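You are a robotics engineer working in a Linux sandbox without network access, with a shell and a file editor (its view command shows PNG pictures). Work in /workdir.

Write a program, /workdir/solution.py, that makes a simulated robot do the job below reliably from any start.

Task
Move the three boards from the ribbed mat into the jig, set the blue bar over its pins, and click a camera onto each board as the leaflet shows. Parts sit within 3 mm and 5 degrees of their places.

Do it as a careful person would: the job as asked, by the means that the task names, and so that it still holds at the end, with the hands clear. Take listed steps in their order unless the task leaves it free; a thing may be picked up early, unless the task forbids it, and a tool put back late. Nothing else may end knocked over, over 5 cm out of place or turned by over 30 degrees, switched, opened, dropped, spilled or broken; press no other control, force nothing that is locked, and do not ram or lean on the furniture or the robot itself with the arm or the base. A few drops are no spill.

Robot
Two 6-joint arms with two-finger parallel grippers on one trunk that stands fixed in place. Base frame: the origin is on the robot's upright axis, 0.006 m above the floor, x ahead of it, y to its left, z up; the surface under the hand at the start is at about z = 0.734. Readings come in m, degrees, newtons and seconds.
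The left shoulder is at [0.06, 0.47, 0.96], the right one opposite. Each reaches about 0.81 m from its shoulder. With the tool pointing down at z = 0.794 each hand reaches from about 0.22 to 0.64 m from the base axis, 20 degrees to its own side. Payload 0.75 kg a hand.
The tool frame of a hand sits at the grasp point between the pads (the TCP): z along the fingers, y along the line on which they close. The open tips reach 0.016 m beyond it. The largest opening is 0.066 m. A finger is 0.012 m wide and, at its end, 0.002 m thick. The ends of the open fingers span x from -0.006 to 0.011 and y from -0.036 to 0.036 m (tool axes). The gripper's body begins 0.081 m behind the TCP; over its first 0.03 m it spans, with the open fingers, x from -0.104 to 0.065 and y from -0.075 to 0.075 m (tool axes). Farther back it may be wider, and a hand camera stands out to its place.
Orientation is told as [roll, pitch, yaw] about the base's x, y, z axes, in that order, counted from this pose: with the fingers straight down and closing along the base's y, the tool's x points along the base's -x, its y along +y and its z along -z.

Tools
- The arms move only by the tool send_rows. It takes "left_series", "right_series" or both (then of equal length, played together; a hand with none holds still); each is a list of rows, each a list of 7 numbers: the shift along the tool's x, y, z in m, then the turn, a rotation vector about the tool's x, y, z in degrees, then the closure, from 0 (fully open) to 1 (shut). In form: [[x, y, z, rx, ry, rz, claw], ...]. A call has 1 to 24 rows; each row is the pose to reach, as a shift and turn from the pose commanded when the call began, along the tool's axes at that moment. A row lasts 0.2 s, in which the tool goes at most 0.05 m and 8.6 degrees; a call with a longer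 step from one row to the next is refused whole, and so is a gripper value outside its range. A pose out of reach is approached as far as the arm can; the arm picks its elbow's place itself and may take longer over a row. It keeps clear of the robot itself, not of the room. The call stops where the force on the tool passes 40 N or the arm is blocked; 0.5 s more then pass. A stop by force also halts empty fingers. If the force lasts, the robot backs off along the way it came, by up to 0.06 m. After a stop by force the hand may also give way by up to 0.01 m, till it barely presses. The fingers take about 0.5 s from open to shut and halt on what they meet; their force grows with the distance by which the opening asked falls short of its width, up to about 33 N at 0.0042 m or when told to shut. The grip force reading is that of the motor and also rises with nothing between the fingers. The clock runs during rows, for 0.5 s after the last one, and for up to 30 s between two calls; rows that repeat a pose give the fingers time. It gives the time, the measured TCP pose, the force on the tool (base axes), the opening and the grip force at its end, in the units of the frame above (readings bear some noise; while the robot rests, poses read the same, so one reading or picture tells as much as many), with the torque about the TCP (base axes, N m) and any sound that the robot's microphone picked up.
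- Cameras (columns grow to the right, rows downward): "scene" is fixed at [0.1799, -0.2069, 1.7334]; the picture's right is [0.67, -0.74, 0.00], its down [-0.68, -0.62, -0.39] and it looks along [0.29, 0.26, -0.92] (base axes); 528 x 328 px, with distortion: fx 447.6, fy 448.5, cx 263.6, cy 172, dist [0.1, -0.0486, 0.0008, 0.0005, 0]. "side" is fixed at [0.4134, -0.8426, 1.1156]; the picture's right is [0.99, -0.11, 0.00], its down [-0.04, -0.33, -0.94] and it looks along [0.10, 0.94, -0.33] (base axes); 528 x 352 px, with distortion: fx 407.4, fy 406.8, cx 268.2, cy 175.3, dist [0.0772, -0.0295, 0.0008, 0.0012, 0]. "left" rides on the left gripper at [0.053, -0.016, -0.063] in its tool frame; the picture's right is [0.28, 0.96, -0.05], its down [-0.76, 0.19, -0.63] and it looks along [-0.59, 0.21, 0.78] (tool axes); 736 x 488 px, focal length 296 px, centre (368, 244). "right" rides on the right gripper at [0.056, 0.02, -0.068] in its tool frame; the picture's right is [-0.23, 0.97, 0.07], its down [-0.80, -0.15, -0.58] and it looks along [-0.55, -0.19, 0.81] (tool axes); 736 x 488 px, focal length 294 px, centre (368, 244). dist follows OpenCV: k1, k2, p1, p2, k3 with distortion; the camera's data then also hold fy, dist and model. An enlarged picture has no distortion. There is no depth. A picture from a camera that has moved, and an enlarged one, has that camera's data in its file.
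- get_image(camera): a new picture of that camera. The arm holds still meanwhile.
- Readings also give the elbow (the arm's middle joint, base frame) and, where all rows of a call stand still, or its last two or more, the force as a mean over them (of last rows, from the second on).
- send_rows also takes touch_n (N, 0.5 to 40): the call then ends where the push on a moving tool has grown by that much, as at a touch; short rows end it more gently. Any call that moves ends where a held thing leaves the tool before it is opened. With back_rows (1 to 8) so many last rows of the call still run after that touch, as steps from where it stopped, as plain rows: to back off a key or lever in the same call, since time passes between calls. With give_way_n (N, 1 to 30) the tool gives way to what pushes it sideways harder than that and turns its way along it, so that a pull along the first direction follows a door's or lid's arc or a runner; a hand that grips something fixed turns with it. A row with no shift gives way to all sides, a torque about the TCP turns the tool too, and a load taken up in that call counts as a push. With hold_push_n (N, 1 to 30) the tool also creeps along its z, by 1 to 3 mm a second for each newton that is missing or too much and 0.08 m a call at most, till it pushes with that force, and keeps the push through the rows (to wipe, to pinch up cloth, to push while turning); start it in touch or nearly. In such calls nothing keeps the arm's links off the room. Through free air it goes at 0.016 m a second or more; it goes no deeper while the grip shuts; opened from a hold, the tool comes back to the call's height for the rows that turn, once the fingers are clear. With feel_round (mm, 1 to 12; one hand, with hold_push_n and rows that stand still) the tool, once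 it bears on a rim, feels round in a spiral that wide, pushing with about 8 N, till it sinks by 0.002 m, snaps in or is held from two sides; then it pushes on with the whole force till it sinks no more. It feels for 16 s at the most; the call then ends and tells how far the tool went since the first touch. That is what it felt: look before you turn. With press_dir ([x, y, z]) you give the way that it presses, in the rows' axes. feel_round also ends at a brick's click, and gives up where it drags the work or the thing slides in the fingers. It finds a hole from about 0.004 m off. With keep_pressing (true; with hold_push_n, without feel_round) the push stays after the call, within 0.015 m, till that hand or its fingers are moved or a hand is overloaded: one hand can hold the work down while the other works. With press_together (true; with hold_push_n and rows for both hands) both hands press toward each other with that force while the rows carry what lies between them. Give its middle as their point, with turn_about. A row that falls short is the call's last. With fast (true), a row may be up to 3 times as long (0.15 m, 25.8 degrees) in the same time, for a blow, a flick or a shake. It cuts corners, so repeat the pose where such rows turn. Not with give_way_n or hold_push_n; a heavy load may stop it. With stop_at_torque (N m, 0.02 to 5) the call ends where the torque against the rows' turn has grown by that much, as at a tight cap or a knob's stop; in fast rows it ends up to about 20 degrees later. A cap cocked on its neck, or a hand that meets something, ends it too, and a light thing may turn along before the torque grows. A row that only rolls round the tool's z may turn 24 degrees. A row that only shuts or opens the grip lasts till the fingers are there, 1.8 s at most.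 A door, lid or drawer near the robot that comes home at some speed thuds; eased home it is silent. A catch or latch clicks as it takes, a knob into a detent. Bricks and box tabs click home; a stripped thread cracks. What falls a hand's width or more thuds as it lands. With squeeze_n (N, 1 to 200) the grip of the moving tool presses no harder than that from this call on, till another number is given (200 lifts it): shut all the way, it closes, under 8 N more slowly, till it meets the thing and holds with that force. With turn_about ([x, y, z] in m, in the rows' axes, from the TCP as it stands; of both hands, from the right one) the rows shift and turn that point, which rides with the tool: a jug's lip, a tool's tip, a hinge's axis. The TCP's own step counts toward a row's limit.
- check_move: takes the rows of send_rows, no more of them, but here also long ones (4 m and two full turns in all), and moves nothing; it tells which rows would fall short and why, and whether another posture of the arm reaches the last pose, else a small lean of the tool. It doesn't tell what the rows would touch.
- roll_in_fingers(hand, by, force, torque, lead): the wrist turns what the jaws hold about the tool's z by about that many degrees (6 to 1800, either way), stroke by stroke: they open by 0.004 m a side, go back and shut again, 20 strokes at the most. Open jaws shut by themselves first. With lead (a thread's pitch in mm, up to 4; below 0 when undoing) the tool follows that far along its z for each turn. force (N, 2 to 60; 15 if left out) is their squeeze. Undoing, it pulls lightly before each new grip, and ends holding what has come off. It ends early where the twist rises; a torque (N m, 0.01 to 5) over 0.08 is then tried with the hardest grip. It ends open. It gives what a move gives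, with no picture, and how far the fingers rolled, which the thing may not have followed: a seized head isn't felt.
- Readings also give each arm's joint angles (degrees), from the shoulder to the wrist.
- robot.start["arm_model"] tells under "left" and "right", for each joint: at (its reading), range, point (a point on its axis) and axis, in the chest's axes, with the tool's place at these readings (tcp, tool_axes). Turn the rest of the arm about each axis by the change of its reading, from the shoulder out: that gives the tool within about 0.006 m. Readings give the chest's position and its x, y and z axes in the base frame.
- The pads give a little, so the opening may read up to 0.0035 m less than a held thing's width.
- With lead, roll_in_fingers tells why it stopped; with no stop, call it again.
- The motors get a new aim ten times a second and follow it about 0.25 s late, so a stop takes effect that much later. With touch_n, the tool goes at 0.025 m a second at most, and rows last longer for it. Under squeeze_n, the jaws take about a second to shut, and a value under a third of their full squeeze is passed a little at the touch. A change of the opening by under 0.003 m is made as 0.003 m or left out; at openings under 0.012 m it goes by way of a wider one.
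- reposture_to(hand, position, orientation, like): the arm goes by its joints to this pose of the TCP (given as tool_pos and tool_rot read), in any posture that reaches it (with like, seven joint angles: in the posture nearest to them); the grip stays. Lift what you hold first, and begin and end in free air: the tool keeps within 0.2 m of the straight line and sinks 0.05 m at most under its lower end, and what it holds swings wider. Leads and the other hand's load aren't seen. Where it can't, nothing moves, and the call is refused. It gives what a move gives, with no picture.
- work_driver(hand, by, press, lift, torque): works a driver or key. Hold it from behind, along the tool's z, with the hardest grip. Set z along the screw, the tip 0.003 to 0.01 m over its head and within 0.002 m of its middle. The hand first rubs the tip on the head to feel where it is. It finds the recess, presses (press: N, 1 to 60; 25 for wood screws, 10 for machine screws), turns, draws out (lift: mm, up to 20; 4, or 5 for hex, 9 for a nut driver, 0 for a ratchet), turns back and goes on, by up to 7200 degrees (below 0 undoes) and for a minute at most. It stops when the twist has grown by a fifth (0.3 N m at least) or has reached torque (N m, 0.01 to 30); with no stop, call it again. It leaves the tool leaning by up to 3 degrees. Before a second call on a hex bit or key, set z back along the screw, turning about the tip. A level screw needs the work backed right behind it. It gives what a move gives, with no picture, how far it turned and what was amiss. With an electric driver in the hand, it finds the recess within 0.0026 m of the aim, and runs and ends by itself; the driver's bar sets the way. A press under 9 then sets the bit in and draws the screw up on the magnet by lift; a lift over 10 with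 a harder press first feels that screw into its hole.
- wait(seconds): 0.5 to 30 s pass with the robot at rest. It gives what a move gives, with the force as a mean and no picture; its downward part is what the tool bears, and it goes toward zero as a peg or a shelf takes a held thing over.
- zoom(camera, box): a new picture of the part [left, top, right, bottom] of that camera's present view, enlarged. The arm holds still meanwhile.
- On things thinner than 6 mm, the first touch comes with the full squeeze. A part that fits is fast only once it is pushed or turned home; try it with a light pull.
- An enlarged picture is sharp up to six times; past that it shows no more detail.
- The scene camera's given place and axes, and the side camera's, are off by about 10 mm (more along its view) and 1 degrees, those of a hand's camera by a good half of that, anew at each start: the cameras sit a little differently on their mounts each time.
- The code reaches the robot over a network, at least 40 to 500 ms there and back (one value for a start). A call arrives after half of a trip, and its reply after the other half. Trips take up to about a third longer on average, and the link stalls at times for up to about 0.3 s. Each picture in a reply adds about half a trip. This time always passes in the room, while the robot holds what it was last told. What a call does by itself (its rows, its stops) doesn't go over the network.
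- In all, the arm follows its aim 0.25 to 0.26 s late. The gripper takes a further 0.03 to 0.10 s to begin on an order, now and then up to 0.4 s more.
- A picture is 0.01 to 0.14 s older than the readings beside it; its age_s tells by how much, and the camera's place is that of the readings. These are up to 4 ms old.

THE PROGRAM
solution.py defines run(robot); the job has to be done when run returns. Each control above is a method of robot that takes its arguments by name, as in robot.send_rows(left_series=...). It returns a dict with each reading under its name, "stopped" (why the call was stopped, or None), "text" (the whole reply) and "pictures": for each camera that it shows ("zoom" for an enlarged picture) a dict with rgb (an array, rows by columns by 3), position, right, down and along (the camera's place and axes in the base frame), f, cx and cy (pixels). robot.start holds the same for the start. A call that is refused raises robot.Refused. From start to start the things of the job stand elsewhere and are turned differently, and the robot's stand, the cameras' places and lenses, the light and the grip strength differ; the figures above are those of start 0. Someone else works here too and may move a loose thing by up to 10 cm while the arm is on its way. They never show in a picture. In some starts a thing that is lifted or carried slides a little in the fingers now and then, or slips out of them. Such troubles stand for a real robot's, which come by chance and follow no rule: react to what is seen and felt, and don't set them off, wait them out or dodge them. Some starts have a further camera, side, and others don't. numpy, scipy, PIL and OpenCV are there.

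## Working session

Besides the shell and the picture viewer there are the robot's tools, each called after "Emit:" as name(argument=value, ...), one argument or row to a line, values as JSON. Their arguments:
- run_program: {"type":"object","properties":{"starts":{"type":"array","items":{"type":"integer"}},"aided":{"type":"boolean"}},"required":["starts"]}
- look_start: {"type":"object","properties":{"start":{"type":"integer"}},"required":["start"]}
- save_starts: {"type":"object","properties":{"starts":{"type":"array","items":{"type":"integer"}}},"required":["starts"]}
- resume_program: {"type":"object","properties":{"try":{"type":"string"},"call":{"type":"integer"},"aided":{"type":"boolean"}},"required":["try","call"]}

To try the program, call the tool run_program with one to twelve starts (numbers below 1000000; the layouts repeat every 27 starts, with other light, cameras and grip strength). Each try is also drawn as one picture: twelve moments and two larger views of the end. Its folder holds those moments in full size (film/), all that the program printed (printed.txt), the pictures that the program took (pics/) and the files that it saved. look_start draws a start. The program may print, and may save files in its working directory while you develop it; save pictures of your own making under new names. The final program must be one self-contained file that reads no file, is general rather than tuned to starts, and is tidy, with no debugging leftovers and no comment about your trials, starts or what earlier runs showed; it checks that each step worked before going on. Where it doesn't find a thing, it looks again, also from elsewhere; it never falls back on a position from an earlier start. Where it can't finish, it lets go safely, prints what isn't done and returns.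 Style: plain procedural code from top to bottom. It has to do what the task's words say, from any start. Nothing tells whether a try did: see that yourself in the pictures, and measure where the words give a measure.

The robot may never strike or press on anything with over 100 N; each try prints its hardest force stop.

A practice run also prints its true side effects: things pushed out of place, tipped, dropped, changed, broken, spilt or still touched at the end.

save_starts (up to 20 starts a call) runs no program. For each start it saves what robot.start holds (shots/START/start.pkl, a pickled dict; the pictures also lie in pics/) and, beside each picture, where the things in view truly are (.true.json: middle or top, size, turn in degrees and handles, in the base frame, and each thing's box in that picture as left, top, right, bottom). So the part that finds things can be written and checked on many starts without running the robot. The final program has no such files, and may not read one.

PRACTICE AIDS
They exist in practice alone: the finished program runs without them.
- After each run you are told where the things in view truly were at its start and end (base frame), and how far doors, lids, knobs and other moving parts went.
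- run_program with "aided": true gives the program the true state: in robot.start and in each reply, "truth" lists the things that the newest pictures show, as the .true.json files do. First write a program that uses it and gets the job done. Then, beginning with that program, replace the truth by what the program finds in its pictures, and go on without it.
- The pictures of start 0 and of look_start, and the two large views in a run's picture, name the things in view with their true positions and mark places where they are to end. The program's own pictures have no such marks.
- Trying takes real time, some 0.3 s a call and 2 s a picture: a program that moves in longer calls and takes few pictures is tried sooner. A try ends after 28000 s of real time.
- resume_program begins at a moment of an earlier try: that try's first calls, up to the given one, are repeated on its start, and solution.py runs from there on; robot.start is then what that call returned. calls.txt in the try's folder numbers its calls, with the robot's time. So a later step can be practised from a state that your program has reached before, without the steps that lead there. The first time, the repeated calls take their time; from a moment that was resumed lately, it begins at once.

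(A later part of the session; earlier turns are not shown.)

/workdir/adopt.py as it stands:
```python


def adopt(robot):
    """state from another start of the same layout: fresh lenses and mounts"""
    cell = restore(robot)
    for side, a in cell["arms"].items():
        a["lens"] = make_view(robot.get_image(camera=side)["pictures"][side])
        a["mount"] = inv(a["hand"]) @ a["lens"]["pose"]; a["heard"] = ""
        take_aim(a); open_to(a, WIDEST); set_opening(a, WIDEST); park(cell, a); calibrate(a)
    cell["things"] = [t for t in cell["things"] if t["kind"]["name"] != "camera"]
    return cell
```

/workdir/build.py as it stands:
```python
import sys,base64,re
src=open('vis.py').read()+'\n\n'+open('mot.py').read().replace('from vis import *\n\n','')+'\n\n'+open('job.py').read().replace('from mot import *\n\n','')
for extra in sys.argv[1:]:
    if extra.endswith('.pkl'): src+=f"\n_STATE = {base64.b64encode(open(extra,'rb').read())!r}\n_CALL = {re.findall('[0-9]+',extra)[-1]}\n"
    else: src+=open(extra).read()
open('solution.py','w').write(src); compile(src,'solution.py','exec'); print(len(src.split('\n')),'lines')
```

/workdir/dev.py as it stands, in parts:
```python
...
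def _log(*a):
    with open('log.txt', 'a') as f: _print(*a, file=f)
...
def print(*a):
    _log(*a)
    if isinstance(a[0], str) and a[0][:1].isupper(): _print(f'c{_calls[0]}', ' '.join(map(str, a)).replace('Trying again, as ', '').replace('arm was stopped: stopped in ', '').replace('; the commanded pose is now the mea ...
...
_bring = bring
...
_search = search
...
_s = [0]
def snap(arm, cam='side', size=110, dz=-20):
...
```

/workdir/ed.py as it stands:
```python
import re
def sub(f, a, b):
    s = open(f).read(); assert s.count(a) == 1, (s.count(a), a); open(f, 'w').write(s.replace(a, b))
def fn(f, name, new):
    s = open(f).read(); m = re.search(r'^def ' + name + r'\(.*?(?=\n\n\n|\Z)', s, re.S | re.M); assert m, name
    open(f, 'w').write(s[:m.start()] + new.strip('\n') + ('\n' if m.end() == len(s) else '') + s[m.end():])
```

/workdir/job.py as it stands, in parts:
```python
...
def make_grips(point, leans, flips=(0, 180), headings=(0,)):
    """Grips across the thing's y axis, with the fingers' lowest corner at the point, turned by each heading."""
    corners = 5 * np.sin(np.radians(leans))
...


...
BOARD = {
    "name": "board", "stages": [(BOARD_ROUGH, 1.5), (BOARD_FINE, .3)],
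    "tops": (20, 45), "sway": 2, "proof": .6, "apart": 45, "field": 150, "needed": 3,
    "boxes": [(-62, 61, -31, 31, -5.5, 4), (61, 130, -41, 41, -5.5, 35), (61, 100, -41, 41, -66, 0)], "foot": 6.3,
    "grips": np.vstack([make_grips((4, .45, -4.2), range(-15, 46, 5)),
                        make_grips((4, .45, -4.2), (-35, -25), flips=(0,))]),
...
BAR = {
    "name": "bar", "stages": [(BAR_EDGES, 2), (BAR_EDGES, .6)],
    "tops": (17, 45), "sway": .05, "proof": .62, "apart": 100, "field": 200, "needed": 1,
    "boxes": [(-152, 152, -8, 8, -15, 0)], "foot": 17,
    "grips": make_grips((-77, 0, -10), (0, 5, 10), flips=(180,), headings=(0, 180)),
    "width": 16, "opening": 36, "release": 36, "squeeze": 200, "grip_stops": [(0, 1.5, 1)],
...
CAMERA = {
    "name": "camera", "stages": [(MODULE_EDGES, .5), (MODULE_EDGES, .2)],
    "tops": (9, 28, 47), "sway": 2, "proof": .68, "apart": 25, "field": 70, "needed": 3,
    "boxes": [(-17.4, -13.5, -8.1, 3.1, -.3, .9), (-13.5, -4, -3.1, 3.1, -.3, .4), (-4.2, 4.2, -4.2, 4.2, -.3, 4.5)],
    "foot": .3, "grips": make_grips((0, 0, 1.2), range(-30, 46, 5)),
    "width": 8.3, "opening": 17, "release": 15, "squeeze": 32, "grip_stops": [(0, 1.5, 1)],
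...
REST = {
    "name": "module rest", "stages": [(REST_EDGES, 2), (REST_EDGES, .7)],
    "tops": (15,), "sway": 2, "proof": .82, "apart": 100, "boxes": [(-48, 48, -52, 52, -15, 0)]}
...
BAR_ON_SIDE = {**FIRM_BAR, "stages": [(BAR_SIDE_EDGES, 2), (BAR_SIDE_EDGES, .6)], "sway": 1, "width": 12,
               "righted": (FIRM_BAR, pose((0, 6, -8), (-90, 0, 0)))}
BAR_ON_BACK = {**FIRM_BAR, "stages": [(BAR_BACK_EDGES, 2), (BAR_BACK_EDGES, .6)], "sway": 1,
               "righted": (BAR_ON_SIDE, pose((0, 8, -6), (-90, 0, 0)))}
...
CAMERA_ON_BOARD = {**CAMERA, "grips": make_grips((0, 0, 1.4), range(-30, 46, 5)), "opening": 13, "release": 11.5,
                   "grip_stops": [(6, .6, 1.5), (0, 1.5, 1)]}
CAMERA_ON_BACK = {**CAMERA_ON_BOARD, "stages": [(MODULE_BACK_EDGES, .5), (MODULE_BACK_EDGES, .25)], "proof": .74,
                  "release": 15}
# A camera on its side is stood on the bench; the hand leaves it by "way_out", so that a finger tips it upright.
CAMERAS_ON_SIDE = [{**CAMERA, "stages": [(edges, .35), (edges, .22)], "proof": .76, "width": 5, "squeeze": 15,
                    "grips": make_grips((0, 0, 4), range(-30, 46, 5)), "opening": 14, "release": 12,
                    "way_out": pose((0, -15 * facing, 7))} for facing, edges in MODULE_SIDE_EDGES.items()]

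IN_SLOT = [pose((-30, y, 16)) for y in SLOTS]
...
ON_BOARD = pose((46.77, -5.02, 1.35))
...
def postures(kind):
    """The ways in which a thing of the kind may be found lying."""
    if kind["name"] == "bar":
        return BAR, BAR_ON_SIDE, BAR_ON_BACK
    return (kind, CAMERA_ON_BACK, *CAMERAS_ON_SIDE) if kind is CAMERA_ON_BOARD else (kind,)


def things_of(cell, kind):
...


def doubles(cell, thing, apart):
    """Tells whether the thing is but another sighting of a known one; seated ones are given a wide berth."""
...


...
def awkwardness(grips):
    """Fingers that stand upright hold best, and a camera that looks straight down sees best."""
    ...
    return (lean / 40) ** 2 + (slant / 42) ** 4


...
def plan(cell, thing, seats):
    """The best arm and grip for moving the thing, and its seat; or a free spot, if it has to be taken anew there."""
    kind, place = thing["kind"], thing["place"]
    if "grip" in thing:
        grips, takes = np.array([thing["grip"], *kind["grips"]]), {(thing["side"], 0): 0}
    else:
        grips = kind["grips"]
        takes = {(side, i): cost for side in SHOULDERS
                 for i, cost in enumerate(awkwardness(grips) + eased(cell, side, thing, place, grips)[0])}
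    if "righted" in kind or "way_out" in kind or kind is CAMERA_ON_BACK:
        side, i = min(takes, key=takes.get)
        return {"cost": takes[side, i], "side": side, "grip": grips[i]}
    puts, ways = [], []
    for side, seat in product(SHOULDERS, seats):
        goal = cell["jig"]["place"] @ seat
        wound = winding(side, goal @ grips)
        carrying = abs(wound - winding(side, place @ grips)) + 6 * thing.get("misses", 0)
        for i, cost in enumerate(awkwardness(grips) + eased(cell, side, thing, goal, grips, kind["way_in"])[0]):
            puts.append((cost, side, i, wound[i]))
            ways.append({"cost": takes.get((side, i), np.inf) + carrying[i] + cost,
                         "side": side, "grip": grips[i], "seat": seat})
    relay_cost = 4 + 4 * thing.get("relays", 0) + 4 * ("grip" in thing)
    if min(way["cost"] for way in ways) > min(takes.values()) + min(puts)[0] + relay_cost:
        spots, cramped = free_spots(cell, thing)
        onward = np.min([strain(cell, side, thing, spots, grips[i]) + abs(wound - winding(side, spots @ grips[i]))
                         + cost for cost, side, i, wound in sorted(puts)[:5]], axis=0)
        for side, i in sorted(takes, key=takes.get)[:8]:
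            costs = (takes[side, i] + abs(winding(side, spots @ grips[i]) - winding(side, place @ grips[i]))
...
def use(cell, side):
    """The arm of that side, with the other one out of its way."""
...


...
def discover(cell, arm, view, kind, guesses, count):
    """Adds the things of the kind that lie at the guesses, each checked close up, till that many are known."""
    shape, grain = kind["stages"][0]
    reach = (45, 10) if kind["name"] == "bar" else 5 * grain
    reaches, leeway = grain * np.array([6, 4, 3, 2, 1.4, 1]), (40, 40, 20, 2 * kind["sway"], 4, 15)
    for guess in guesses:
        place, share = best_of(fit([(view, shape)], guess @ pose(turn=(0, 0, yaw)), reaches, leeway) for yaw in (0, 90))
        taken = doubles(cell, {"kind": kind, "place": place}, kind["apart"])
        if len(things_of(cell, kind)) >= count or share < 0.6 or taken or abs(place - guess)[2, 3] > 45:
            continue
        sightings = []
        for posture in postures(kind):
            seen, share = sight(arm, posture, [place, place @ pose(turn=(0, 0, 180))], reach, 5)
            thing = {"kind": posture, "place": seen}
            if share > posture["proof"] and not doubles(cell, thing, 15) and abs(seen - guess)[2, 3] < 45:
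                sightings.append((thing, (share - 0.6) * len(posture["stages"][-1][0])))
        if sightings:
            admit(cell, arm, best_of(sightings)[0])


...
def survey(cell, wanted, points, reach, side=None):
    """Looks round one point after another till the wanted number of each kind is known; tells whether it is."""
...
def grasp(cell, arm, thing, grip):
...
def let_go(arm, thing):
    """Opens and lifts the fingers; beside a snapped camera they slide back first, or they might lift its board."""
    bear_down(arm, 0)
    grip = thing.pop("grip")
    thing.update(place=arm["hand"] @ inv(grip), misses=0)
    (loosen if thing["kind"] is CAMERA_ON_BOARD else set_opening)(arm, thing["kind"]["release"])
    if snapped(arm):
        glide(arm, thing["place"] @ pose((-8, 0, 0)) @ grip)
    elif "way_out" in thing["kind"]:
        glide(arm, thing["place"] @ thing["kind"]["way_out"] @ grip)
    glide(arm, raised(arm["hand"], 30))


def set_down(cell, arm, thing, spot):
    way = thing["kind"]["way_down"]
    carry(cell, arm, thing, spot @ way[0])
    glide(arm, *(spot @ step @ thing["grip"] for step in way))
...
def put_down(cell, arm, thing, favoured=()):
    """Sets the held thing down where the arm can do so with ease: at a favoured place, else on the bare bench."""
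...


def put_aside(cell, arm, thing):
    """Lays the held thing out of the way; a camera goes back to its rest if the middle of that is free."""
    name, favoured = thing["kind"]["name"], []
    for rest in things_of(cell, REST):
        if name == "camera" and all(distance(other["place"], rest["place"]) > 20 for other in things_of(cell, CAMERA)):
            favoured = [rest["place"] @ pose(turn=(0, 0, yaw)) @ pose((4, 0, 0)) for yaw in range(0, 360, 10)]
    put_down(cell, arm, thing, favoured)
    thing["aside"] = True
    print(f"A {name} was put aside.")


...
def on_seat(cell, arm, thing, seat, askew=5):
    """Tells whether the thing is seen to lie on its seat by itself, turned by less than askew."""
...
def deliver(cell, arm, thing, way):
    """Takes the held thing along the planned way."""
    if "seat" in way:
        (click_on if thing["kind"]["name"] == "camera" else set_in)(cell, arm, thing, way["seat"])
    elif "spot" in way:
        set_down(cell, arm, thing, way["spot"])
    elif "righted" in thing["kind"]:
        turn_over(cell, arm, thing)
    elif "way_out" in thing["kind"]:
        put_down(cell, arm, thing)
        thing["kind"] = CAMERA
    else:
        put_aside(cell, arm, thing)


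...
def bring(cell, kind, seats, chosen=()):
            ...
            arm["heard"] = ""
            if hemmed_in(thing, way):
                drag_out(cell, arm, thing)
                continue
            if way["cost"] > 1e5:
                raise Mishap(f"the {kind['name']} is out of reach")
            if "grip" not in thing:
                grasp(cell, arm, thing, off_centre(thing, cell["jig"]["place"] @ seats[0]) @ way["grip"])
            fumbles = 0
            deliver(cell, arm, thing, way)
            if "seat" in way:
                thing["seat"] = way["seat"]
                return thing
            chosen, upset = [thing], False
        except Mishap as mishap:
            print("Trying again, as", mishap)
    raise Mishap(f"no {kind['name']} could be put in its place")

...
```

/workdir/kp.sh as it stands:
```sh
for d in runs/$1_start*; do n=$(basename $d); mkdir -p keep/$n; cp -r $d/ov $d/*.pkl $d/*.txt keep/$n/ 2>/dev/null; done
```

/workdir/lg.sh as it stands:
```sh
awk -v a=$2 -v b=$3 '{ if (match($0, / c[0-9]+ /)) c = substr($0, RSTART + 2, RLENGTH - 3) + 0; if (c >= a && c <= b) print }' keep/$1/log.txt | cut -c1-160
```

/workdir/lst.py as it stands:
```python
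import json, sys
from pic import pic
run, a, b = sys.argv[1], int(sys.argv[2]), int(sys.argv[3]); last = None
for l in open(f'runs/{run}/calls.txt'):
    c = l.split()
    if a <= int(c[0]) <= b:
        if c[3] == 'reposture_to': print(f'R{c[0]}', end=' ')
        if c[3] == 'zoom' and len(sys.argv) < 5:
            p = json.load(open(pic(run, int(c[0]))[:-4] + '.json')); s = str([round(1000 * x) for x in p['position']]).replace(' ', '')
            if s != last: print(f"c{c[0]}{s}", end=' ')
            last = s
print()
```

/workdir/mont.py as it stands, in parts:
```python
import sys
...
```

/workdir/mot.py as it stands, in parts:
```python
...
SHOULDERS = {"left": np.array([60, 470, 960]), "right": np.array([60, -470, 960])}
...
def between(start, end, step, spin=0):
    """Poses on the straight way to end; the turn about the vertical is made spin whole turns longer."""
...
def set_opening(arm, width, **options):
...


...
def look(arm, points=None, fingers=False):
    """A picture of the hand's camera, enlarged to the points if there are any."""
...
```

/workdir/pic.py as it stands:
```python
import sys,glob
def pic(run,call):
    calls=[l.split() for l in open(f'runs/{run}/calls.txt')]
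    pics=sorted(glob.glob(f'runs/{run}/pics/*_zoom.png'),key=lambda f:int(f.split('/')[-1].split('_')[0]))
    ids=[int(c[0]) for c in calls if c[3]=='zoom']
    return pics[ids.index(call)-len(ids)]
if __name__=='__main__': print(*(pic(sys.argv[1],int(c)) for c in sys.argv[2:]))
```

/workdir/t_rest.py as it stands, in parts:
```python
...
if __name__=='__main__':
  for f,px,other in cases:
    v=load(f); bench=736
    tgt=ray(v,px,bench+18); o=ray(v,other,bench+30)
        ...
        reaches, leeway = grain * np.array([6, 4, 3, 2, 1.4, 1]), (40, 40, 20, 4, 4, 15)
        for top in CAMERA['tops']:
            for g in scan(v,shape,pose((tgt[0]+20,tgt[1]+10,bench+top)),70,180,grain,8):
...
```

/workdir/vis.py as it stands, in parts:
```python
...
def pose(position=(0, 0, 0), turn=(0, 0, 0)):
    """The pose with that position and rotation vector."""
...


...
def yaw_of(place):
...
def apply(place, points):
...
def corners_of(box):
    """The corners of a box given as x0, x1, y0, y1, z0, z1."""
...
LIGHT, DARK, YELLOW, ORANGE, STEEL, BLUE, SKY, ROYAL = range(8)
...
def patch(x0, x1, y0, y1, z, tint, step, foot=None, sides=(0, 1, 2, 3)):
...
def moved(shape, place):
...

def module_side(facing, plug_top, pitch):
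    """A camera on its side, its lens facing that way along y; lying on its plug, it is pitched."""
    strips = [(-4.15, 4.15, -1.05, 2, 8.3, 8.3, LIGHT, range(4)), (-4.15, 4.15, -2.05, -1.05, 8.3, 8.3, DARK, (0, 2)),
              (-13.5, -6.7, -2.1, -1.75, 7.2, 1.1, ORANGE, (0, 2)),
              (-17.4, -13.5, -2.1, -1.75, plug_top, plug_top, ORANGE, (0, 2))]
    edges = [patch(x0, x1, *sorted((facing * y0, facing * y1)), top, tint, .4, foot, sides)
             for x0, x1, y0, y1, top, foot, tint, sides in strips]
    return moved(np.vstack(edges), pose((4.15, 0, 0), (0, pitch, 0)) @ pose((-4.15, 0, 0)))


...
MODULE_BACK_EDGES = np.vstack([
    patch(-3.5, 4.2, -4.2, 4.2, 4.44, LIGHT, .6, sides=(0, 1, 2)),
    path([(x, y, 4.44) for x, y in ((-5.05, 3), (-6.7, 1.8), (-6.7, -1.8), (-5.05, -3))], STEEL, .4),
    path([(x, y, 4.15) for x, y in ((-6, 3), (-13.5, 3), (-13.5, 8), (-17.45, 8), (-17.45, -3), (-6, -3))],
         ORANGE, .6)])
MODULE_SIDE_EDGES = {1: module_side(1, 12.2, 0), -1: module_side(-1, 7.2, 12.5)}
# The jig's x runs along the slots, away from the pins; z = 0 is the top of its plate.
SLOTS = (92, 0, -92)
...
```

```bash
cd /workdir && cat > e7.py <<'E'
from ed import *
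fn('vis.py', 'module_side', '''def module_side(facing, plug_top, pitch, rim):
    """A camera on its side, its lens facing that way along y; lying on its plug, it is pitched."""
    lens_side, inner_side = (2, 0)[::facing]
    strips = [(-4.15, 4.15, -1.05, 2, 8.3, 8.3, rim, (1, lens_side, 3)),
              (-4.15, 4.15, -1.05, 2, 8.3, 8.3, LIGHT, [inner_side]),
              (-4.15, 4.15, -2.05, -1.05, 8.3, 8.3, DARK, (0, 2)),
              (-13.5, -6.7, -2.1, -1.75, 7.2, 1.1, ORANGE, (0, 2)),
              (-17.4, -13.5, -2.1, -1.75, plug_top, plug_top, ORANGE, (0, 2))]
    edges = [patch(x0, x1, *sorted((facing * y0, facing * y1)), top, tint, .4, foot, sides)
             for x0, x1, y0, y1, top, foot, tint, sides in strips]
    return moved(np.vstack(edges), pose((4.15, 0, 0), (0, pitch, 0)) @ pose((-4.15, 0, 0)))
''')
sub('vis.py', '''MODULE_SIDE_EDGES = {1: module_side(1, 12.2, 0), -1: module_side(-1, 7.2, 12.5)}
''', '''MODULE_SIDE_EDGES = {(facing, rim): module_side(facing, plug_top, pitch, rim)
                     for rim in (DARK, LIGHT) for facing, plug_top, pitch in ((1, 12.2, 0), (-1, 7.2, 12.5))}
''')
sub('job.py', '''CAMERA_ON_BACK = {**CAMERA_ON_BOARD, "stages": [(MODULE_BACK_EDGES, .5), (MODULE_BACK_EDGES, .25)], "proof": .74,
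                  "release": 15}
# A camera on its side is stood on the bench; the hand leaves it by "way_out", so that a finger tips it upright.
CAMERAS_ON_SIDE = [{**CAMERA, "stages": [(edges, .35), (edges, .22)], "proof": .76, "width": 5, "squeeze": 15,
                    "grips": make_grips((0, 0, 4), range(-30, 46, 5)), "opening": 14, "release": 12,
                    "way_out": pose((0, -15 * facing, 7))} for facing, edges in MODULE_SIDE_EDGES.items()]
''', '''# A camera on its back is held lightly and drawn plug down over the bench, so that it swings round in the fingers.
CAMERA_ON_BACK = {**CAMERA_ON_BOARD, "stages": [(MODULE_BACK_EDGES, .5), (MODULE_BACK_EDGES, .25)], "proof": .74,
                  "apart": 12, "grips": make_grips((0, 0, 1.4), range(-35, 46, 5)), "release": 15, "squeeze": 10}
SWINGING_ROUND = [pose((ahead, 0, height), (0, -pitch, 0))
                  for ahead, height, pitch in ((85, 32, 80), (20, 10, 80), (0, 10, 50))]
# A camera on its side is stood on the bench; the hand leaves it by "way_out", so that a finger tips it upright.
# Its head looks dark on the white rest and light elsewhere.
CAMERAS_ON_SIDE = [{**CAMERA, "stages": [(edges, .35), (edges, .22)], "proof": .76, "apart": 12,
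                    "tops": (REST if rim == DARK else CAMERA)["tops"], "way_out": pose((0, -15 * facing, 7)),
                    "grips": make_grips((0, 0, 4), range(-30, 46, 5)), "width": 5, "opening": 14, "release": 12,
                    "squeeze": 15} for (facing, rim), edges in MODULE_SIDE_EDGES.items()]
''')
sub('job.py', '''    if "righted" in kind or "way_out" in kind or kind is CAMERA_ON_BACK:
''', '''    if "righted" in kind or "way_out" in kind:
''')
sub('job.py', '''    puts, ways = [], []
    for side, seat in product(SHOULDERS, seats):
''', '''    puts, ways = [], []
    if kind is CAMERA_ON_BACK:
        seats, toward_plug = [], np.flatnonzero(grips[:, 0, 2] < -0.45)
        for side, i in product(SHOULDERS, toward_plug):
            puts.append((awkwardness(grips)[i], side, i, 0))
            ways.append({"cost": takes.get((side, i), np.inf), "side": side, "grip": grips[i]})
    for side, seat in product(SHOULDERS, seats):
''')
sub('job.py', 'not doubles(cell, thing, 15) and', 'not doubles(cell, thing, 15) and')
sub('job.py', '''    elif "way_out" in thing["kind"]:
        put_down(cell, arm, thing)
        thing["kind"] = CAMERA
    else:
        put_aside(cell, arm, thing)
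''', '''    elif "way_out" in thing["kind"]:
        put_down(cell, arm, thing)
        thing["kind"] = CAMERA
    else:
        thing["kind"] = {**CAMERA, "way_down": SWINGING_ROUND}
        put_down(cell, arm, thing)
        thing.update(kind=CAMERA, place=pose(thing["place"][:3, 3], (0, 0, yaw_of(thing["place"]) + 180)))
''')
E
python e7.py && sed -i 's/"apart": 12/"apart": 15/' job.py && sed -i "s/for top in CAMERA\['tops'\]/for top in posture['tops']/; s/bench=736/bench=728/; s/for f,px,other in cases:/for f,px,other in cases[2:]:/" t_rest.py && python t_rest.py
for s in 2103 2104 2105; do grep "== state" keep/132_start$s/log.txt | grep camera | tr '\n' ' '; echo; done
```

```text
keep/136_start2131/pics/c464.png eye [ 459.1 -422.3  973.7] f 541 target [ 518.4 -464.   746. ] other [ 492.8 -480.3  758. ] apart 32.6
  posture 2 top 15 [ 514.9 -463.5  743. ] [ 0.   0.  72.8] -> [ 509.5 -459.2  764.6] [ 3.8  2.7 72.9] 0.79
  posture 3 top 15 [ 517.4 -465.9  743. ] [ 0.   0.  68.9] -> [ 515.1 -463.4  751.6] [ 4.1  3.4 71.1] 0.88
  posture 4 top 9 [ 516.7 -465.2  737. ] [ 0.   0.  72.8] -> [ 513.7 -462.7  747.5] [ 4.9  3.7 72.4] 0.66
keep/136_start2131/pics/c466.png eye [ 468.6 -501.3  972.2] f 526 target [ 509.1 -454.8  746. ] other [ 483.7 -473.   758. ] apart 33.5
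  posture 0 top 9 [ 510.1 -452.3  737. ] [  -0.   -0. -180.] -> [ 512.8 -449.1  725.4] [  -1.7   -0.1 -178.6] 0.21
  posture 0 top 47 [ 501.1 -465.3  775. ] [ 0.   0.  55.4] -> [ 501.6 -463.8  773.9] [-0.  -0.  57.6] 0.19
  posture 2 top 15 [ 504.6 -456.3  743. ] [ 0.   0.  70.8] -> [ 502.8 -459.2  757.7] [ 0.   0.6 69.7] 0.78
  posture 3 top 15 [ 507.8 -457.   743. ] [ 0.   0.  68.9] -> [ 507.7 -457.6  746.7] [-0.1  0.  71.8] 0.82
  posture 4 top 9 [ 506.4 -453.5  737. ] [ 0.   0.  70.8] -> [ 508.1 -452.2  730.9] [-0.  -0.  68.8] 0.73
  posture 4 top 28 [ 502.5 -458.1  756. ] [ 0.   0.  72.8] -> [ 505.  -456.2  748.3] [-0.6 -0.4 68.7] 0.71
  posture 4 top 47 [ 499.  -462.6  775. ] [ 0.   0.  70.8] -> [ 502.7 -458.7  759.9] [ 0.8  0.5 69.8] 0.64
  posture 5 top 9 [ 508.1 -457.   737. ] [ 0.   0.  71.1] -> [ 511.3 -453.4  724.7] [ 0.7  0.6 71.6] 0.8
  posture 5 top 28 [ 504.6 -461.6  756. ] [ 0.   0.  71.1] -> [ 509.2 -456.   737.4] [ 0.3  0.3 71.7] 0.79
  posture 5 top 47 [ 501.8 -464.   775. ] [ 0.   0.  68.9] -> [ 506.7 -459.   753. ] [-0.3 -0.1 72. ] 0.75
== state 395 camera cpu 85 == state 488 camera cpu 136 == state 542 camera cpu 149 
== state 332 camera cpu 77 == state 536 camera cpu 150 == state 610 camera cpu 183 
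== state 306 camera cpu 53 == state 376 camera cpu 104 == state 427 camera cpu 137 
```

```bash
cd /workdir && cat > e8.py <<'E'
from ed import *
sub('job.py', '''        return BAR, BAR_ON_SIDE, BAR_ON_BACK
''', '''        return BAR, BAR_ON_SIDE, BAR_ON_BACK
    if "way_out" in kind:
        return [other for other in CAMERAS_ON_SIDE if other["tops"] == kind["tops"]]
''')
sub('job.py', '''            fumbles = 0
            deliver(''', '''            if "seat" in way:
                fumbles = 0
            deliver(''')
E
python e8.py; cat adopt.py > x_rest.py; cat >> x_rest.py <<'E'


_lg = let_go
def let_go(arm, thing):
    look(arm, apply(arm['hand'], corners_of((-30, 30, -30, 30, -10, 10)))); snap(arm, size=60, dz=0); _log('before let_go', arm['hand'][:3, 3], arm['width']); _lg(arm, thing)
    look(arm, apply(thing['place'], corners_of((-30, 30, -30, 30, -10, 10))))


def _run(robot):
    cell = adopt(robot); n = {542: 2, 536: 1}[_CALL]; at = pose({542: (473, -289, 745), 536: (510, -458, 745)}[_CALL])
    boards = sorted(things_of(cell, BOARD), key=lambda t: -t['seat'][1, 3])
    for b in boards[:n]: cell['things'].append({'kind': CAMERA, 'seat': b['seat'] @ ON_BOARD, 'place': cell['jig']['place'] @ b['seat'] @ ON_BOARD})
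    old = things_of(cell, REST)[0]; cell['things'] = [t for t in cell['things'] if t is not old]
    survey(cell, [(REST, 1)], [at[:2, 3]], 300); dz = (things_of(cell, REST)[0]['place'] - old['place'])[2, 3]
    print('Rest', things_of(cell, REST)[0]['place'][:3, 3], old['place'][:3, 3], cell['bench'])
    print('Upright', [t['place'][:3, 3] for t in _search(cell, CAMERA, 3 - n, things_of(cell, REST)[0]['place'])])
    found = _search(cell, CAMERA_ON_BOARD, 1, at, 'right')
    print('Found', [(t['place'][:3, 3], t['kind']['width']) for t in found])
    camera = _bring(cell, CAMERA, [boards[n]['seat'] @ ON_BOARD], found)
    print('Seated', on_seat(cell, cell['arms'][camera['side']], dict(camera), camera['seat']))


def click_on(*a):
    raise KeyError('upright and in the fingers')
E
python build.py dev.py keep/132_start2103/state542.pkl x_rest.py
```

```text
1845 lines
```

Emit:
resume_program(
  try="136_start2130",
  call=564,
)

```text
start 2130: the program ran to its end; ended at 1517 s after 152 calls; force stops 0; side effects: cam module c is still touched; picture: runs/137_start2130/film.png
truly, at the start (base frame, m): terminal board middle [0.526, 0.36, 0.752], turned 95.0 degrees; terminal board middle [0.563, 0.25, 0.752], turned 99.0 degrees; terminal board middle [0.544, 0.154, 0.752], turned -71.0 degrees; hold-down bar middle [0.38, -0.06, 0.741], turned -93.0 degrees; scanner camera module middle [0.461, -0.276, 0.75], turned -137.0 degrees; scanner camera module middle [0.422, -0.308, 0.75], turned -141.0 degrees; scanner camera module middle [0.495, -0.311, 0.75], turned 38.0 degrees; scanner camera module middle [0.457, -0.346, 0.75], turned -153.0 degrees; second receipt printer middle [0.467, 0.237, 0.757], turned to -12.9 degrees (shut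 0.0, open 40.0); module rest middle [0.459, -0.31, 0.74], turned -138.0 degrees; first receipt printer middle [0.431, 0.351, 0.757], turned to -12.9 degrees (shut 0.0, open 40.0); third receipt printer middle [0.633, 0.185, 0.764], turned to 0.0 degrees (shut 0.0, open 40.0); ribbed foam mat middle [0.584, 0.256, 0.739], turned -86.0 degrees
truly, at the end (base frame, m): terminal board middle [0.561, 0.013, 0.756], turned -85.0 degrees; terminal board middle [0.569, -0.079, 0.756], turned -85.0 degrees; terminal board middle [0.576, -0.172, 0.756], turned -85.0 degrees; hold-down bar middle [0.52, -0.084, 0.766], turned -85.0 degrees; scanner camera module middle [0.601, 0.008, 0.76], turned -88.0 degrees; scanner camera module middle [0.609, -0.083, 0.76], turned -85.0 degrees; scanner camera module middle [0.494, -0.311, 0.75], turned 38.0 degrees; scanner camera module middle [0.4, -0.17, 0.735], turned -147.0 degrees; module rest middle [0.459, -0.31, 0.74], turned -138.0 degrees; third receipt printer middle [0.67, -0.166, 0.768], turned to -0.0 degrees (shut 0.0, open 40.0); second receipt printer middle [0.663, -0.073, 0.768], turned to -0.0 degrees (shut 0.0, open 40.0); first receipt printer middle [0.654, 0.025, 0.768], turned to -0.0 degrees (shut 0.0, open 40.0); camera leaflet middle [0.831, -0.101, 0.865], turned -84.0 degrees; carton of coin cells middle [0.909, -0.403, 0.76], turned -87.0 degrees; carton of aerial films middle [0.909, -0.407, 0.815], turned -92.0 degrees; carton of sim holders middle [0.909, -0.411, 0.87], turned -97.0 degrees
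truly, parts that move: second receipt printer turns from 0 (shut) to 40 (open) degrees: -12.9 at the start, -85 to 0.2 on the way, -0 at the end; first receipt printer turns from 0 (shut) to 40 (open) degrees: -12.9 at the start, -85 to 0.6 on the way, -0 at the end; third receipt printer turns from 0 (shut) to 40 (open) degrees: 0 at the start, -85 to 2.5 on the way, -0 at the end
c558 Rest [ 468.  -305.   741.3] [ 462.5 -301.4  737.2] 734.8621155773685
c562 Upright [array([ 495.9, -304. ,  747.5])]
c572 Found [(array([ 485.1, -287.9,  742. ]), 8.3)]
c606 the camera was not seen where it was expected
c629 the camera is not in the fingers
c674 the camera was not seen where it was expected
c680 A camera that can't be picked up is left lying.
"kind"]["name"] == "camera" else set_in)(cell, arm, thing, way["seat"])
    ~~~~~~~~~~~~~~~~~~~~~~~~~~~~~~~~~~~~~~~~~~~~~~~~~~~~~~~~~~~^^^^^^^^^^^^^^^^^^^^^^^^^^^^^^^
  File "solution.py", line 1844, in click_on
    raise KeyError('upright and in the fingers')
KeyError: 'upright and in the fingers'

real 176 cpu 25
```

```bash
cd /workdir; sh kp.sh 137; sh lg.sh 137_start2130 562 720 | grep -v "nudge" | cut -c1-130; ls runs/137_start2130/ov | grep 100; python lst.py 137_start2130 0 2000 | cut -c1-1500
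```

```text
admit c562 camera w8.3 [ 495.9 -304.   747.5] card q0.15
Upright [array([ 495.9, -304. ,  747.5])]
  #3 c565 camera discover r2.5 q0.22 d[-0.1 -1.  -0.1] [-0.  -0.   1.4]
  #4 c566 cameraB discover r2.5 q0.09 d[ 1.8  1.7 -0.1] [ 0.2 -0.5  3.7]
  #5 c567 camera5 discover r2.5 q0.04 d[-1.6  0.9  0.1] [-0.5  0.2 -2.7]
  #6 c568 camera5 discover r2.5 q0.05 d[ 2.6  1.9 -0. ] [-0.1  0.  -5.3]
  #7 c569 camera5 discover r2.5 q0.03 d[ 2.9  1.  -0. ] [-0.1 -0.   5.5]
  #8 c570 camera5 discover r2.5 q0.08 d[-2.6  0.4 -0. ] [  0.    0.2 179.9]
  #9 c571 cameraB discover r2.5 q0.82 d[0.  0.1 0.6] [-1.5 -0.8  0.6]
admit c572 camera w8.3 [ 485.1 -287.9  742. ] card q0.05
Found [(array([ 485.1, -287.9,  742. ]), 8.3)]
plan camera [ 485.1 -287.9  742. ] cost 0.9 right lean -30 normal 
  #10 c574 cameraB approach r32 q0.99 d[ 0.1  2.5 -3.2] [-0.2 -1.1  0.4]
  #11 c576 cameraB approach r8 q0.84 d[-1.2  1.6  0.4] [-0.6 -0.6  0.2]
  #12 c578 cameraB approach r4 q0.94 d[-0.5  0.8  0.3] [-0.5 -0.7 -0. ]
  #13 c580 cameraB approach r2 q0.97 d[-0.3  0.1  0.3] [-0.3 -0.4 -0. ]
  #14 c583 cameraB grasp r3 q0.98 d[ 0.3 -0.   0. ] [-0.3 -1.2  0.1]
  #15 c586 cameraB grasp r3 q0.94 d[-0.3  0.1  0.3] [ 0.2 -0.1  0.2]
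  #16 c588 cameraB check_hold r(5, 1.2) q0.95 d[-0.1  0.3  0.4] [ 0.6  0.2 -0.7]
  snap 1001
before let_go [ 403.  -165.8  733.2] 7.8
plan camera [ 399.8 -162.4  732.7] cost 1.4 right lean 20 flip 
  #17 c606 camera approach r32 q0.26 d[14.5  3.2 13.1] [ 0.1 -3.1  0.1]
Trying again, as the camera was not seen where it was expected
  #18 c611 cameraB discover r2.5 q0.93 d[ 0.  -0.2 -0.5] [-1.2 -1.8  0.4]
admit c612 camera w8.3 [ 402.4 -157.4  739.3] card q0.00
plan camera [ 402.4 -157.4  739.3] cost 0.6 right lean -30 normal 
  #19 c614 cameraB approach r32 q0.93 d[ 5.4  2.2 -3.3] [-0.3 -0.7 -0. ]
  #20 c616 cameraB approach r8 q0.97 d[-0.3  2.2 -1.8] [-1.1 -0.6  0.4]
  #21 c618 cameraB approach r4 q0.97 d[ 0.   0.1 -0.7] [-0.6 -0.4  0.2]
  #22 c620 cameraB approach r2 q0.93 d[-0.2  1.1 -0.2] [-0.2 -0.2 -0. ]
  #23 c626 cameraB grasp r3 q0.93 d[-0.2  0.1 -0.1] [ 0.1  0.3 -0. ]
  #24 c628 cameraB grasp r3 q0.94 d[-0.1  0.  -0.2] [ 0.9  0.3 -0.1]
Trying again, as the camera is not in the fingers
  snap 1002
before let_go [ 396.8 -159.8  737.8] 0.0
  #25 c641 cameraB discover r2.5 q0.93 d[ 0.  -0.2 -0.5] [-0.9 -1.6  0.4]
admit c642 camera w8.3 [ 405.  -154.7  739.9] card q0.00
plan camera [ 405.  -154.7  739.9] cost 0.6 right lean -30 normal 
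  #26 c644 cameraB approach r32 q0.96 d[ 5.2  1.5 -3.7] [-0.4 -0.8 -0. ]
  #27 c646 cameraB approach r8 q0.91 d[-0.4  2.2 -1.6] [-0.9 -0.7  0.3]
  #28 c648 cameraB approach r4 q0.96 d[ 0.   0.7 -0.9] [-0.7 -0.3  0.3]
  #29 c650 cameraB approach r2 q0.93 d[ 0.   0.3 -0.2] [-0.3 -0.1  0. ]
  #30 c655 cameraB grasp r3 q0.93 d[-0.4  0.1 -0.1] [-0.2  0.3 -0.1]
  #31 c657 cameraB grasp r3 q0.94 d[ 0.   0.4 -0.4] [0.1 0.3 0.1]
  #32 c659 cameraB check_hold r(5, 1.2) q0.90 d[-0.4  0.1  0.2] [-0.2  0.5  0.6]
  snap 1003
before let_go [ 402.  -167.5  742.4] 7.2
plan camera [ 399.5 -164.1  743.3] cost 1.3 right lean 20 flip 
  #33 c674 camera approach r32 q0.26 d[11.5  1.9  3.4] [-0.  -4.7  0.9]
Trying again, as the camera was not seen where it was expected
  #34 c679 cameraB discover r2.5 q0.78 d[ 0.1 -0.2 -0.5] [-1.3 -1.5  0.5]
admit c680 camera w8.3 [ 400.4 -156.9  738.3] card q0.00
A camera that can't be picked up is left lying.
plan camera [ 495.9 -304.   747.5] cost 1.9 right lean 20 flip 
  #35 c682 camera approach r32 q1.00 d[-1.5  5.3 -2.2] [-0.1  0.4  0.3]
  #36 c684 camera approach r8 q1.00 d[0.6 0.9 0.9] [-0.  -0.4 -0.1]
  #37 c686 camera approach r4 q1.00 d[ 0.5  0.6 -0.1] [ 0.1 -0.3  0. ]
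  #38 c688 camera approach r2 q1.00 d[0.1 0.  0.1] [-0.   0.1 -0. ]
  #39 c692 camera grasp r3 q1.00 d[0.2 0.2 0. ] [0.  0.  0.1]
  #40 c694 camera check_hold r(5, 1.2) q1.00 d[0.5 0.  0.5] [-0.1 -0.  -0.1]
Traceback (most recent call last):
  File "solution.py", line 1752, in run
    try: _run(_Robot(robot))
         ~~~~^^^^^^^^^^^^^^^
  File "solution.py", line 1839, in _run
    camera = _bring(cell, CAMERA, [boards[n]['seat'] @ ON_BOARD], found)
  File "solution.py", line 1552, in bring
    deliver(cell, arm, thing, way)
    ~~~~~~~^^^^^^^^^^^^^^^^^^^^^^^
  File "solution.py", line 1490, in deliver
    (click_on if thing["kind"]["name"] == "camera" else set_in)(cell, arm, thing, way["seat"])
    ~~~~~~~~~~~~~~~~~~~~~~~~~~~~~~~~~~~~~~~~~~~~~~~~~~~~~~~~~~~^^^^^^^^^^^^^^^^^^^^^^^^^^^^^^^
  File "solution.py", line 1844, in click_on
    raise KeyError('upright and in the fingers')
KeyError: 'upright and in the fingers'

1001.jpg
1002.jpg
1003.jpg
R1 R3 Traceback (most recent call last):
  File "/workdir/lst.py", line 9, in <module>
    p = json.load(open(pic(run, int(c[0]))[:-4] + '.json')); s = str([round(1000 * x) for x in p['position']]).replace(' ', '')
                       ~~~^^^^^^^^^^^^^^^^
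  File "/workdir/pic.py", line 6, in pic
    return pics[ids.index(call)-len(ids)]
           ~~~~^^^^^^^^^^^^^^^^^^^^^^^^^^
IndexError: list index out of range
```

```bash
cd /workdir && python mont.py v/a.png 4 0.52 keep/137_start2130/ov/16.jpg $(python - <<'E'
from pic import pic
calls=[l.split() for l in open('runs/137_start2130/calls.txt')]
g=[int(c[0]) for c in calls if c[3]=='get_image' and int(c[0])>590]
z=[int(c[0]) for c in calls if c[3]=='zoom']
import sys; print(g,file=sys.stderr)
for k,c in enumerate((g[0],g[-1])):
    if k: print('keep/137_start2130/ov/32.jpg')
    i=max(j for j,x in enumerate(z) if x<c)
    print(*(pic('137_start2130',x) for x in z[i:i+3]))
E
); sh lg.sh 137_start2130 588 604 | cut -c1-150;  sh lg.sh 137_start2130 620 630 | cut -c1-150; sh lg.sh 137_start2130 659 672 | cut -c1-150
```

```text
  #16 c588 cameraB check_hold r(5, 1.2) q0.95 d[-0.1  0.3  0.4] [ 0.6  0.2 -0.7]
    nudge c593 [ 0.  0. -5.] miss [-2.1  2.3  2.5] spare [60.7] F[-4.0, -1.2, 4.9] w7.5
    nudge c594 [ 2.1 -2.3 -5. ] miss [-1.3  2.2  1.4] spare [59.8] F[-2.2, -1.8, 3.1] w7.5
    nudge c595 [ 1.3 -2.2 -5. ] miss [-0.9 -1.2 -1.6] spare [58.3] F[-2.3, -1.6, 2.7] w7.8
    nudge c596 [ 0.9  1.2 -5. ] miss [-0.5 -0.5  3.6] spare [57.9] F[-4.4, -3.8, 10.8] w7.8
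  snap 1001
before let_go [ 403.  -165.8  733.2] 7.8
plan camera [ 399.8 -162.4  732.7] cost 1.4 right lean 20 flip 
  #22 c620 cameraB approach r2 q0.93 d[-0.2  1.1 -0.2] [-0.2 -0.2 -0. ]
    nudge c622 [-0.6  0.8 -3. ] miss [0.  1.  0.5] spare [61.] F[-0.7, -0.5, 1.3] w12.0
    nudge c623 [-0.  -1.  -0.5] miss [-0.8 -0.3 -0.5] spare [60.8] F[-1.5, -1.0, 0.9] w12.0
    nudge c624 [0.8 0.3 0. ] miss [-1.1 -0.8 -0.5] spare [60.7] F[-1.8, -2.6, 1.0] w12.0
    nudge c625 [1.1 0.8 0. ] miss [-0.5 -0.1  0.1] spare [60.6] F[-0.1, -0.5, 1.3] w12.0
  #23 c626 cameraB grasp r3 q0.93 d[-0.2  0.1 -0.1] [ 0.1  0.3 -0. ]
    nudge c627 [ 0.8  0.6 -5.1] miss [-0.9 -1.   0.8] spare [59.5] F[-1.4, -1.1, 1.0] w12.0
  #24 c628 cameraB grasp r3 q0.94 d[-0.1  0.  -0.2] [ 0.9  0.3 -0.1]
Trying again, as the camera is not in the fingers
  snap 1002
before let_go [ 396.8 -159.8  737.8] 0.0
  #32 c659 cameraB check_hold r(5, 1.2) q0.90 d[-0.4  0.1  0.2] [-0.2  0.5  0.6]
    nudge c664 [ 0.  0. -5.] miss [-0.8 -0.4  2.8] spare [61.4] F[-1.6, -1.8, 5.0] w7.2
  snap 1003
before let_go [ 402.  -167.5  742.4] 7.2
plan camera [ 399.5 -164.1  743.3] cost 1.3 right lean 20 flip [620, 653, 688]
```

View /workdir/v/a.png

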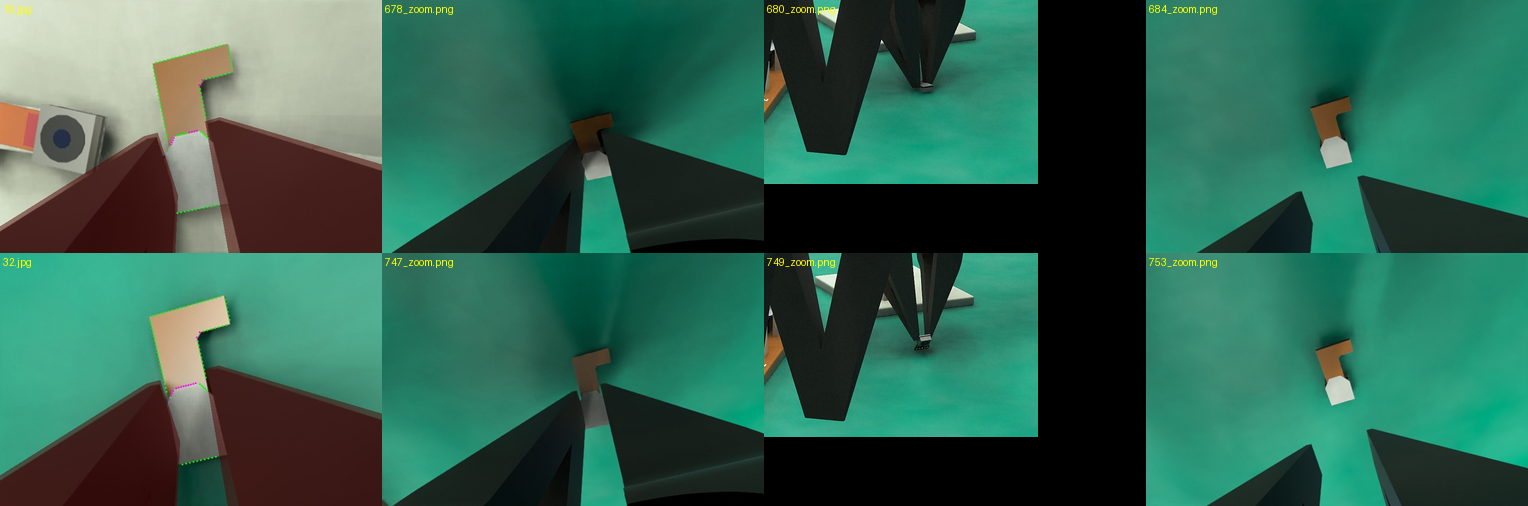

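```bash
cd /workdir && cat > e9.py <<'E'
from ed import *
sub('job.py', '''make_grips((0, 0, 1.4), range(-35, 46, 5)), "release": 15, "squeeze": 10}
SWINGING_ROUND = [pose((ahead, 0, height), (0, -pitch, 0))
                  for ahead, height, pitch in ((85, 32, 80), (20, 10, 80), (0, 10, 50))]
''', '''make_grips((0, 0, .7), range(-40, 46, 5)), "release": 15, "squeeze": 6}
''')
sub('job.py', 'grips[:, 0, 2] < -0.45', 'grips[:, 0, 2] < -0.53')
sub('job.py', '''        thing["kind"] = {**CAMERA, "way_down": SWINGING_ROUND}
        put_down(cell, arm, thing)
        thing.update(kind=CAMERA, place=pose(thing["place"][:3, 3], (0, 0, yaw_of(thing["place"]) + 180)))
''', '''        swing_round(cell, arm, thing)
''')
sub('job.py', '''def put_aside(cell''', '''def swing_round(cell, arm, camera):
    """Draws a camera that is held on its back over the bench, plug down, so that it swings upright in the fingers."""
    held = np.degrees(np.arcsin(camera["grip"][0, 2]))
    camera["kind"] = {**CAMERA, "way_down": [pose((ahead, 0, height), (0, held - lean, 0))
                                             for ahead, height, lean in ((90, 28, 47), (20, 5, 43), (0, 5, 20))]}
    put_down(cell, arm, camera)
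    camera.update(kind=CAMERA, place=pose(camera["place"][:3, 3], (0, 0, yaw_of(camera["place"]) + 180)))


def put_aside(cell''')
E
python e9.py; cat adopt.py > x_swing.py; cat >> x_swing.py <<'E'


def shot(arm):
    v = look(arm, apply(arm['hand'], corners_of((-18, 18, -18, 18, -10, 10)))); _s[0] += 1
    cv2.imwrite(f'ov/{1000 + _s[0]}.jpg', np.uint8(v['rgb'])[..., ::-1])
    _log(f"  shot {1000 + _s[0]} c{_calls[0]} {arm['hand'][:3, 3]} F{arm['reply'][arm['side'] + '_contact_force']} w{arm['width']:.1f} g{arm['reply'][arm['side'] + '_grasp_force']}")
_gl = glide; STEPS = [True]
def glide(arm, *goals):
    if _sys._getframe(1).f_code.co_name == 'set_down' and len(goals) == 3:
        if STEPS[0]:
            for g in [goals[0], *between(goals[0], goals[1], 15), goals[2]]: _gl(arm, g); shot(arm)
        else: _gl(arm, *goals); shot(arm)
    else: _gl(arm, *goals)


def _run(robot):
    cell = adopt(robot); at = pose((473, -289, 745))
    _search(cell, CAMERA, 1, things_of(cell, REST)[0]['place'])
    for n in range(4):
        found = _search(cell, CAMERA_ON_BOARD, 1, at, 'right')
        t = found[0]; print('Found', t['place'][:3, 3], 'back' if t['kind'] is CAMERA_ON_BACK else t['kind']['width'])
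        stages = t['kind']['stages']; t['kind'] = CAMERA_ON_BACK; way = plan(cell, t, [])
        t['kind'] = {**CAMERA_ON_BACK, 'stages': stages}; arm = use(cell, way['side'])
        try:
            grasp(cell, arm, t, way['grip']); deliver(cell, arm, t, way); shot(arm); STEPS[0] = False
        except Mishap as m:
            print('Mishap', m); set_opening(arm, 20)
        at = t['place']; cell['things'] = [o for o in cell['things'] if o is not t]
E
python build.py dev.py keep/132_start2103/state542.pkl x_swing.py
```

```text
1854 lines
```

Emit:
resume_program(
  try="136_start2130",
  call=564,
)

```text
start 2130: the program ran to its end; ended at 1588 s after 177 calls; force stops 0; side effects: none; picture: runs/138_start2130/film.png
truly, at the start (base frame, m): terminal board middle [0.526, 0.36, 0.752], turned 95.0 degrees; terminal board middle [0.563, 0.25, 0.752], turned 99.0 degrees; terminal board middle [0.544, 0.154, 0.752], turned -71.0 degrees; hold-down bar middle [0.38, -0.06, 0.741], turned -93.0 degrees; scanner camera module middle [0.461, -0.276, 0.75], turned -137.0 degrees; scanner camera module middle [0.422, -0.308, 0.75], turned -141.0 degrees; scanner camera module middle [0.495, -0.311, 0.75], turned 38.0 degrees; scanner camera module middle [0.457, -0.346, 0.75], turned -153.0 degrees; second receipt printer middle [0.467, 0.237, 0.757], turned to -12.9 degrees (shut 0.0, open 40.0); module rest middle [0.459, -0.31, 0.74], turned -138.0 degrees; first receipt printer middle [0.431, 0.351, 0.757], turned to -12.9 degrees (shut 0.0, open 40.0); third receipt printer middle [0.633, 0.185, 0.764], turned to 0.0 degrees (shut 0.0, open 40.0); ribbed foam mat middle [0.584, 0.256, 0.739], turned -86.0 degrees
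truly, at the end (base frame, m): terminal board middle [0.561, 0.013, 0.756], turned -85.0 degrees; terminal board middle [0.569, -0.079, 0.756], turned -85.0 degrees; terminal board middle [0.576, -0.172, 0.756], turned -85.0 degrees; hold-down bar middle [0.52, -0.084, 0.766], turned -85.0 degrees; scanner camera module middle [0.601, 0.008, 0.76], turned -88.0 degrees; scanner camera module middle [0.609, -0.083, 0.76], turned -85.0 degrees; scanner camera module middle [0.495, -0.311, 0.75], turned 38.0 degrees; scanner camera module middle [0.398, -0.157, 0.735], turned 42.0 degrees; module rest middle [0.459, -0.31, 0.74], turned -138.0 degrees; third receipt printer middle [0.67, -0.166, 0.768], turned to -0.0 degrees (shut 0.0, open 40.0); second receipt printer middle [0.663, -0.073, 0.768], turned to -0.0 degrees (shut 0.0, open 40.0); first receipt printer middle [0.654, 0.025, 0.768], turned to -0.0 degrees (shut 0.0, open 40.0); camera leaflet middle [0.831, -0.101, 0.865], turned -84.0 degrees
truly, parts that move: second receipt printer turns from 0 (shut) to 40 (open) degrees: -12.9 at the start, -12.9 to -0 on the way, -0 at the end; first receipt printer turns from 0 (shut) to 40 (open) degrees: -12.9 at the start, -12.9 to -0 on the way, -0 at the end; third receipt printer turns from 0 (shut) to 40 (open) degrees: 0 at the start, 0 to 0 on the way, -0 at the end
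c563 Found [ 485.3 -287.9  742.2] back
c612 Found [ 404.6 -160.3  738.5] 8.3
c649 Found [ 404.1 -159.2  738.2] back
c687 Found [ 401.4 -156.7  737.4] 8.3
real 240 cpu 26
```

```bash
cd /workdir && sh kp.sh 138; grep -E "shot|plan|Found|check_hold" keep/138_start2130/log.txt | cut -c1-130; python mont.py v/a.png 5 0.4 keep/138_start2130/ov/10??.jpg
```

```text
Found [ 485.3 -287.9  742.2] back
plan camera [ 485.3 -287.9  742.2] cost 1.8 right lean -35 normal 
  #9 c580 camera check_hold r(5, 1.2) q0.90 d[0.1 0.2 0.1] [-0.3 -0.2  1.1]
  shot 1001 c584 [343.7 -99.  759.6] F[-2.4, -2.2, 1.3] w7.2 g21.5
  shot 1002 c586 [ 353.7 -108.8  756.2] F[-2.7, -1.5, 1.3] w7.2 g21.9
  shot 1003 c588 [ 363.5 -120.7  751.4] F[-2.8, -0.9, 2.6] w7.2 g21.2
  shot 1004 c590 [ 372.7 -130.4  746.7] F[-1.9, -1.5, 2.0] w7.2 g21.3
  shot 1005 c592 [ 378.9 -138.7  744. ] F[-2.8, -1.0, 3.4] w7.2 g21.2
  shot 1006 c594 [ 390.5 -150.8  741.9] F[-2.1, -1.0, 5.5] w7.5 g21.9
  shot 1007 c596 [ 402.7 -167.3  739.9] F[2.8, 1.4, -0.6] w7.2 g21.6
  shot 1008 c602 [ 405.5 -169.5  764.3] F[1.2, 1.6, -0.9] w15.3 g0.1
Found [ 404.6 -160.3  738.5] 8.3
plan camera [ 404.6 -160.3  738.5] cost 0.9 right lean -35 normal 
  #22 c631 camera check_hold r(5, 1.2) q0.90 d[-0.6  0.1  0.5] [-0.1  0.2  0.2]
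  shot 1009 c637 [ 400.7 -165.2  740.6] F[3.2, 1.6, -1.5] w7.8 g7.2
  shot 1010 c644 [ 402.4 -165.8  764.7] F[-0.1, -0.3, -1.3] w15.0 g0.0
Found [ 404.1 -159.2  738.2] back
plan camera [ 404.1 -159.2  738.2] cost 0.8 right lean -35 normal 
  #30 c664 camera check_hold r(5, 1.2) q0.90 d[-0.2  0.  -0.2] [-1.4  0.2  0.6]
  shot 1011 c670 [ 401.3 -165.4  742. ] F[1.6, 2.8, -0.7] w7.5 g21.2
  shot 1012 c677 [ 402.3 -166.4  764.8] F[-1.2, -0.8, -1.5] w15.3 g0.0
Found [ 401.4 -156.7  737.4] 8.3
plan camera [ 401.4 -156.7  737.4] cost 0.9 right lean -35 normal 
  #43 c706 camera check_hold r(5, 1.2) q0.90 d[-0.9  0.1  0.2] [-0.1  0.3 -0. ]
  shot 1013 c712 [ 401.9 -164.1  742. ] F[3.5, 1.8, -1.7] w7.5 g19.9
  shot 1014 c719 [ 405.  -165.7  764.9] F[-0.5, 1.0, -2.6] w15.3 g0.1
```

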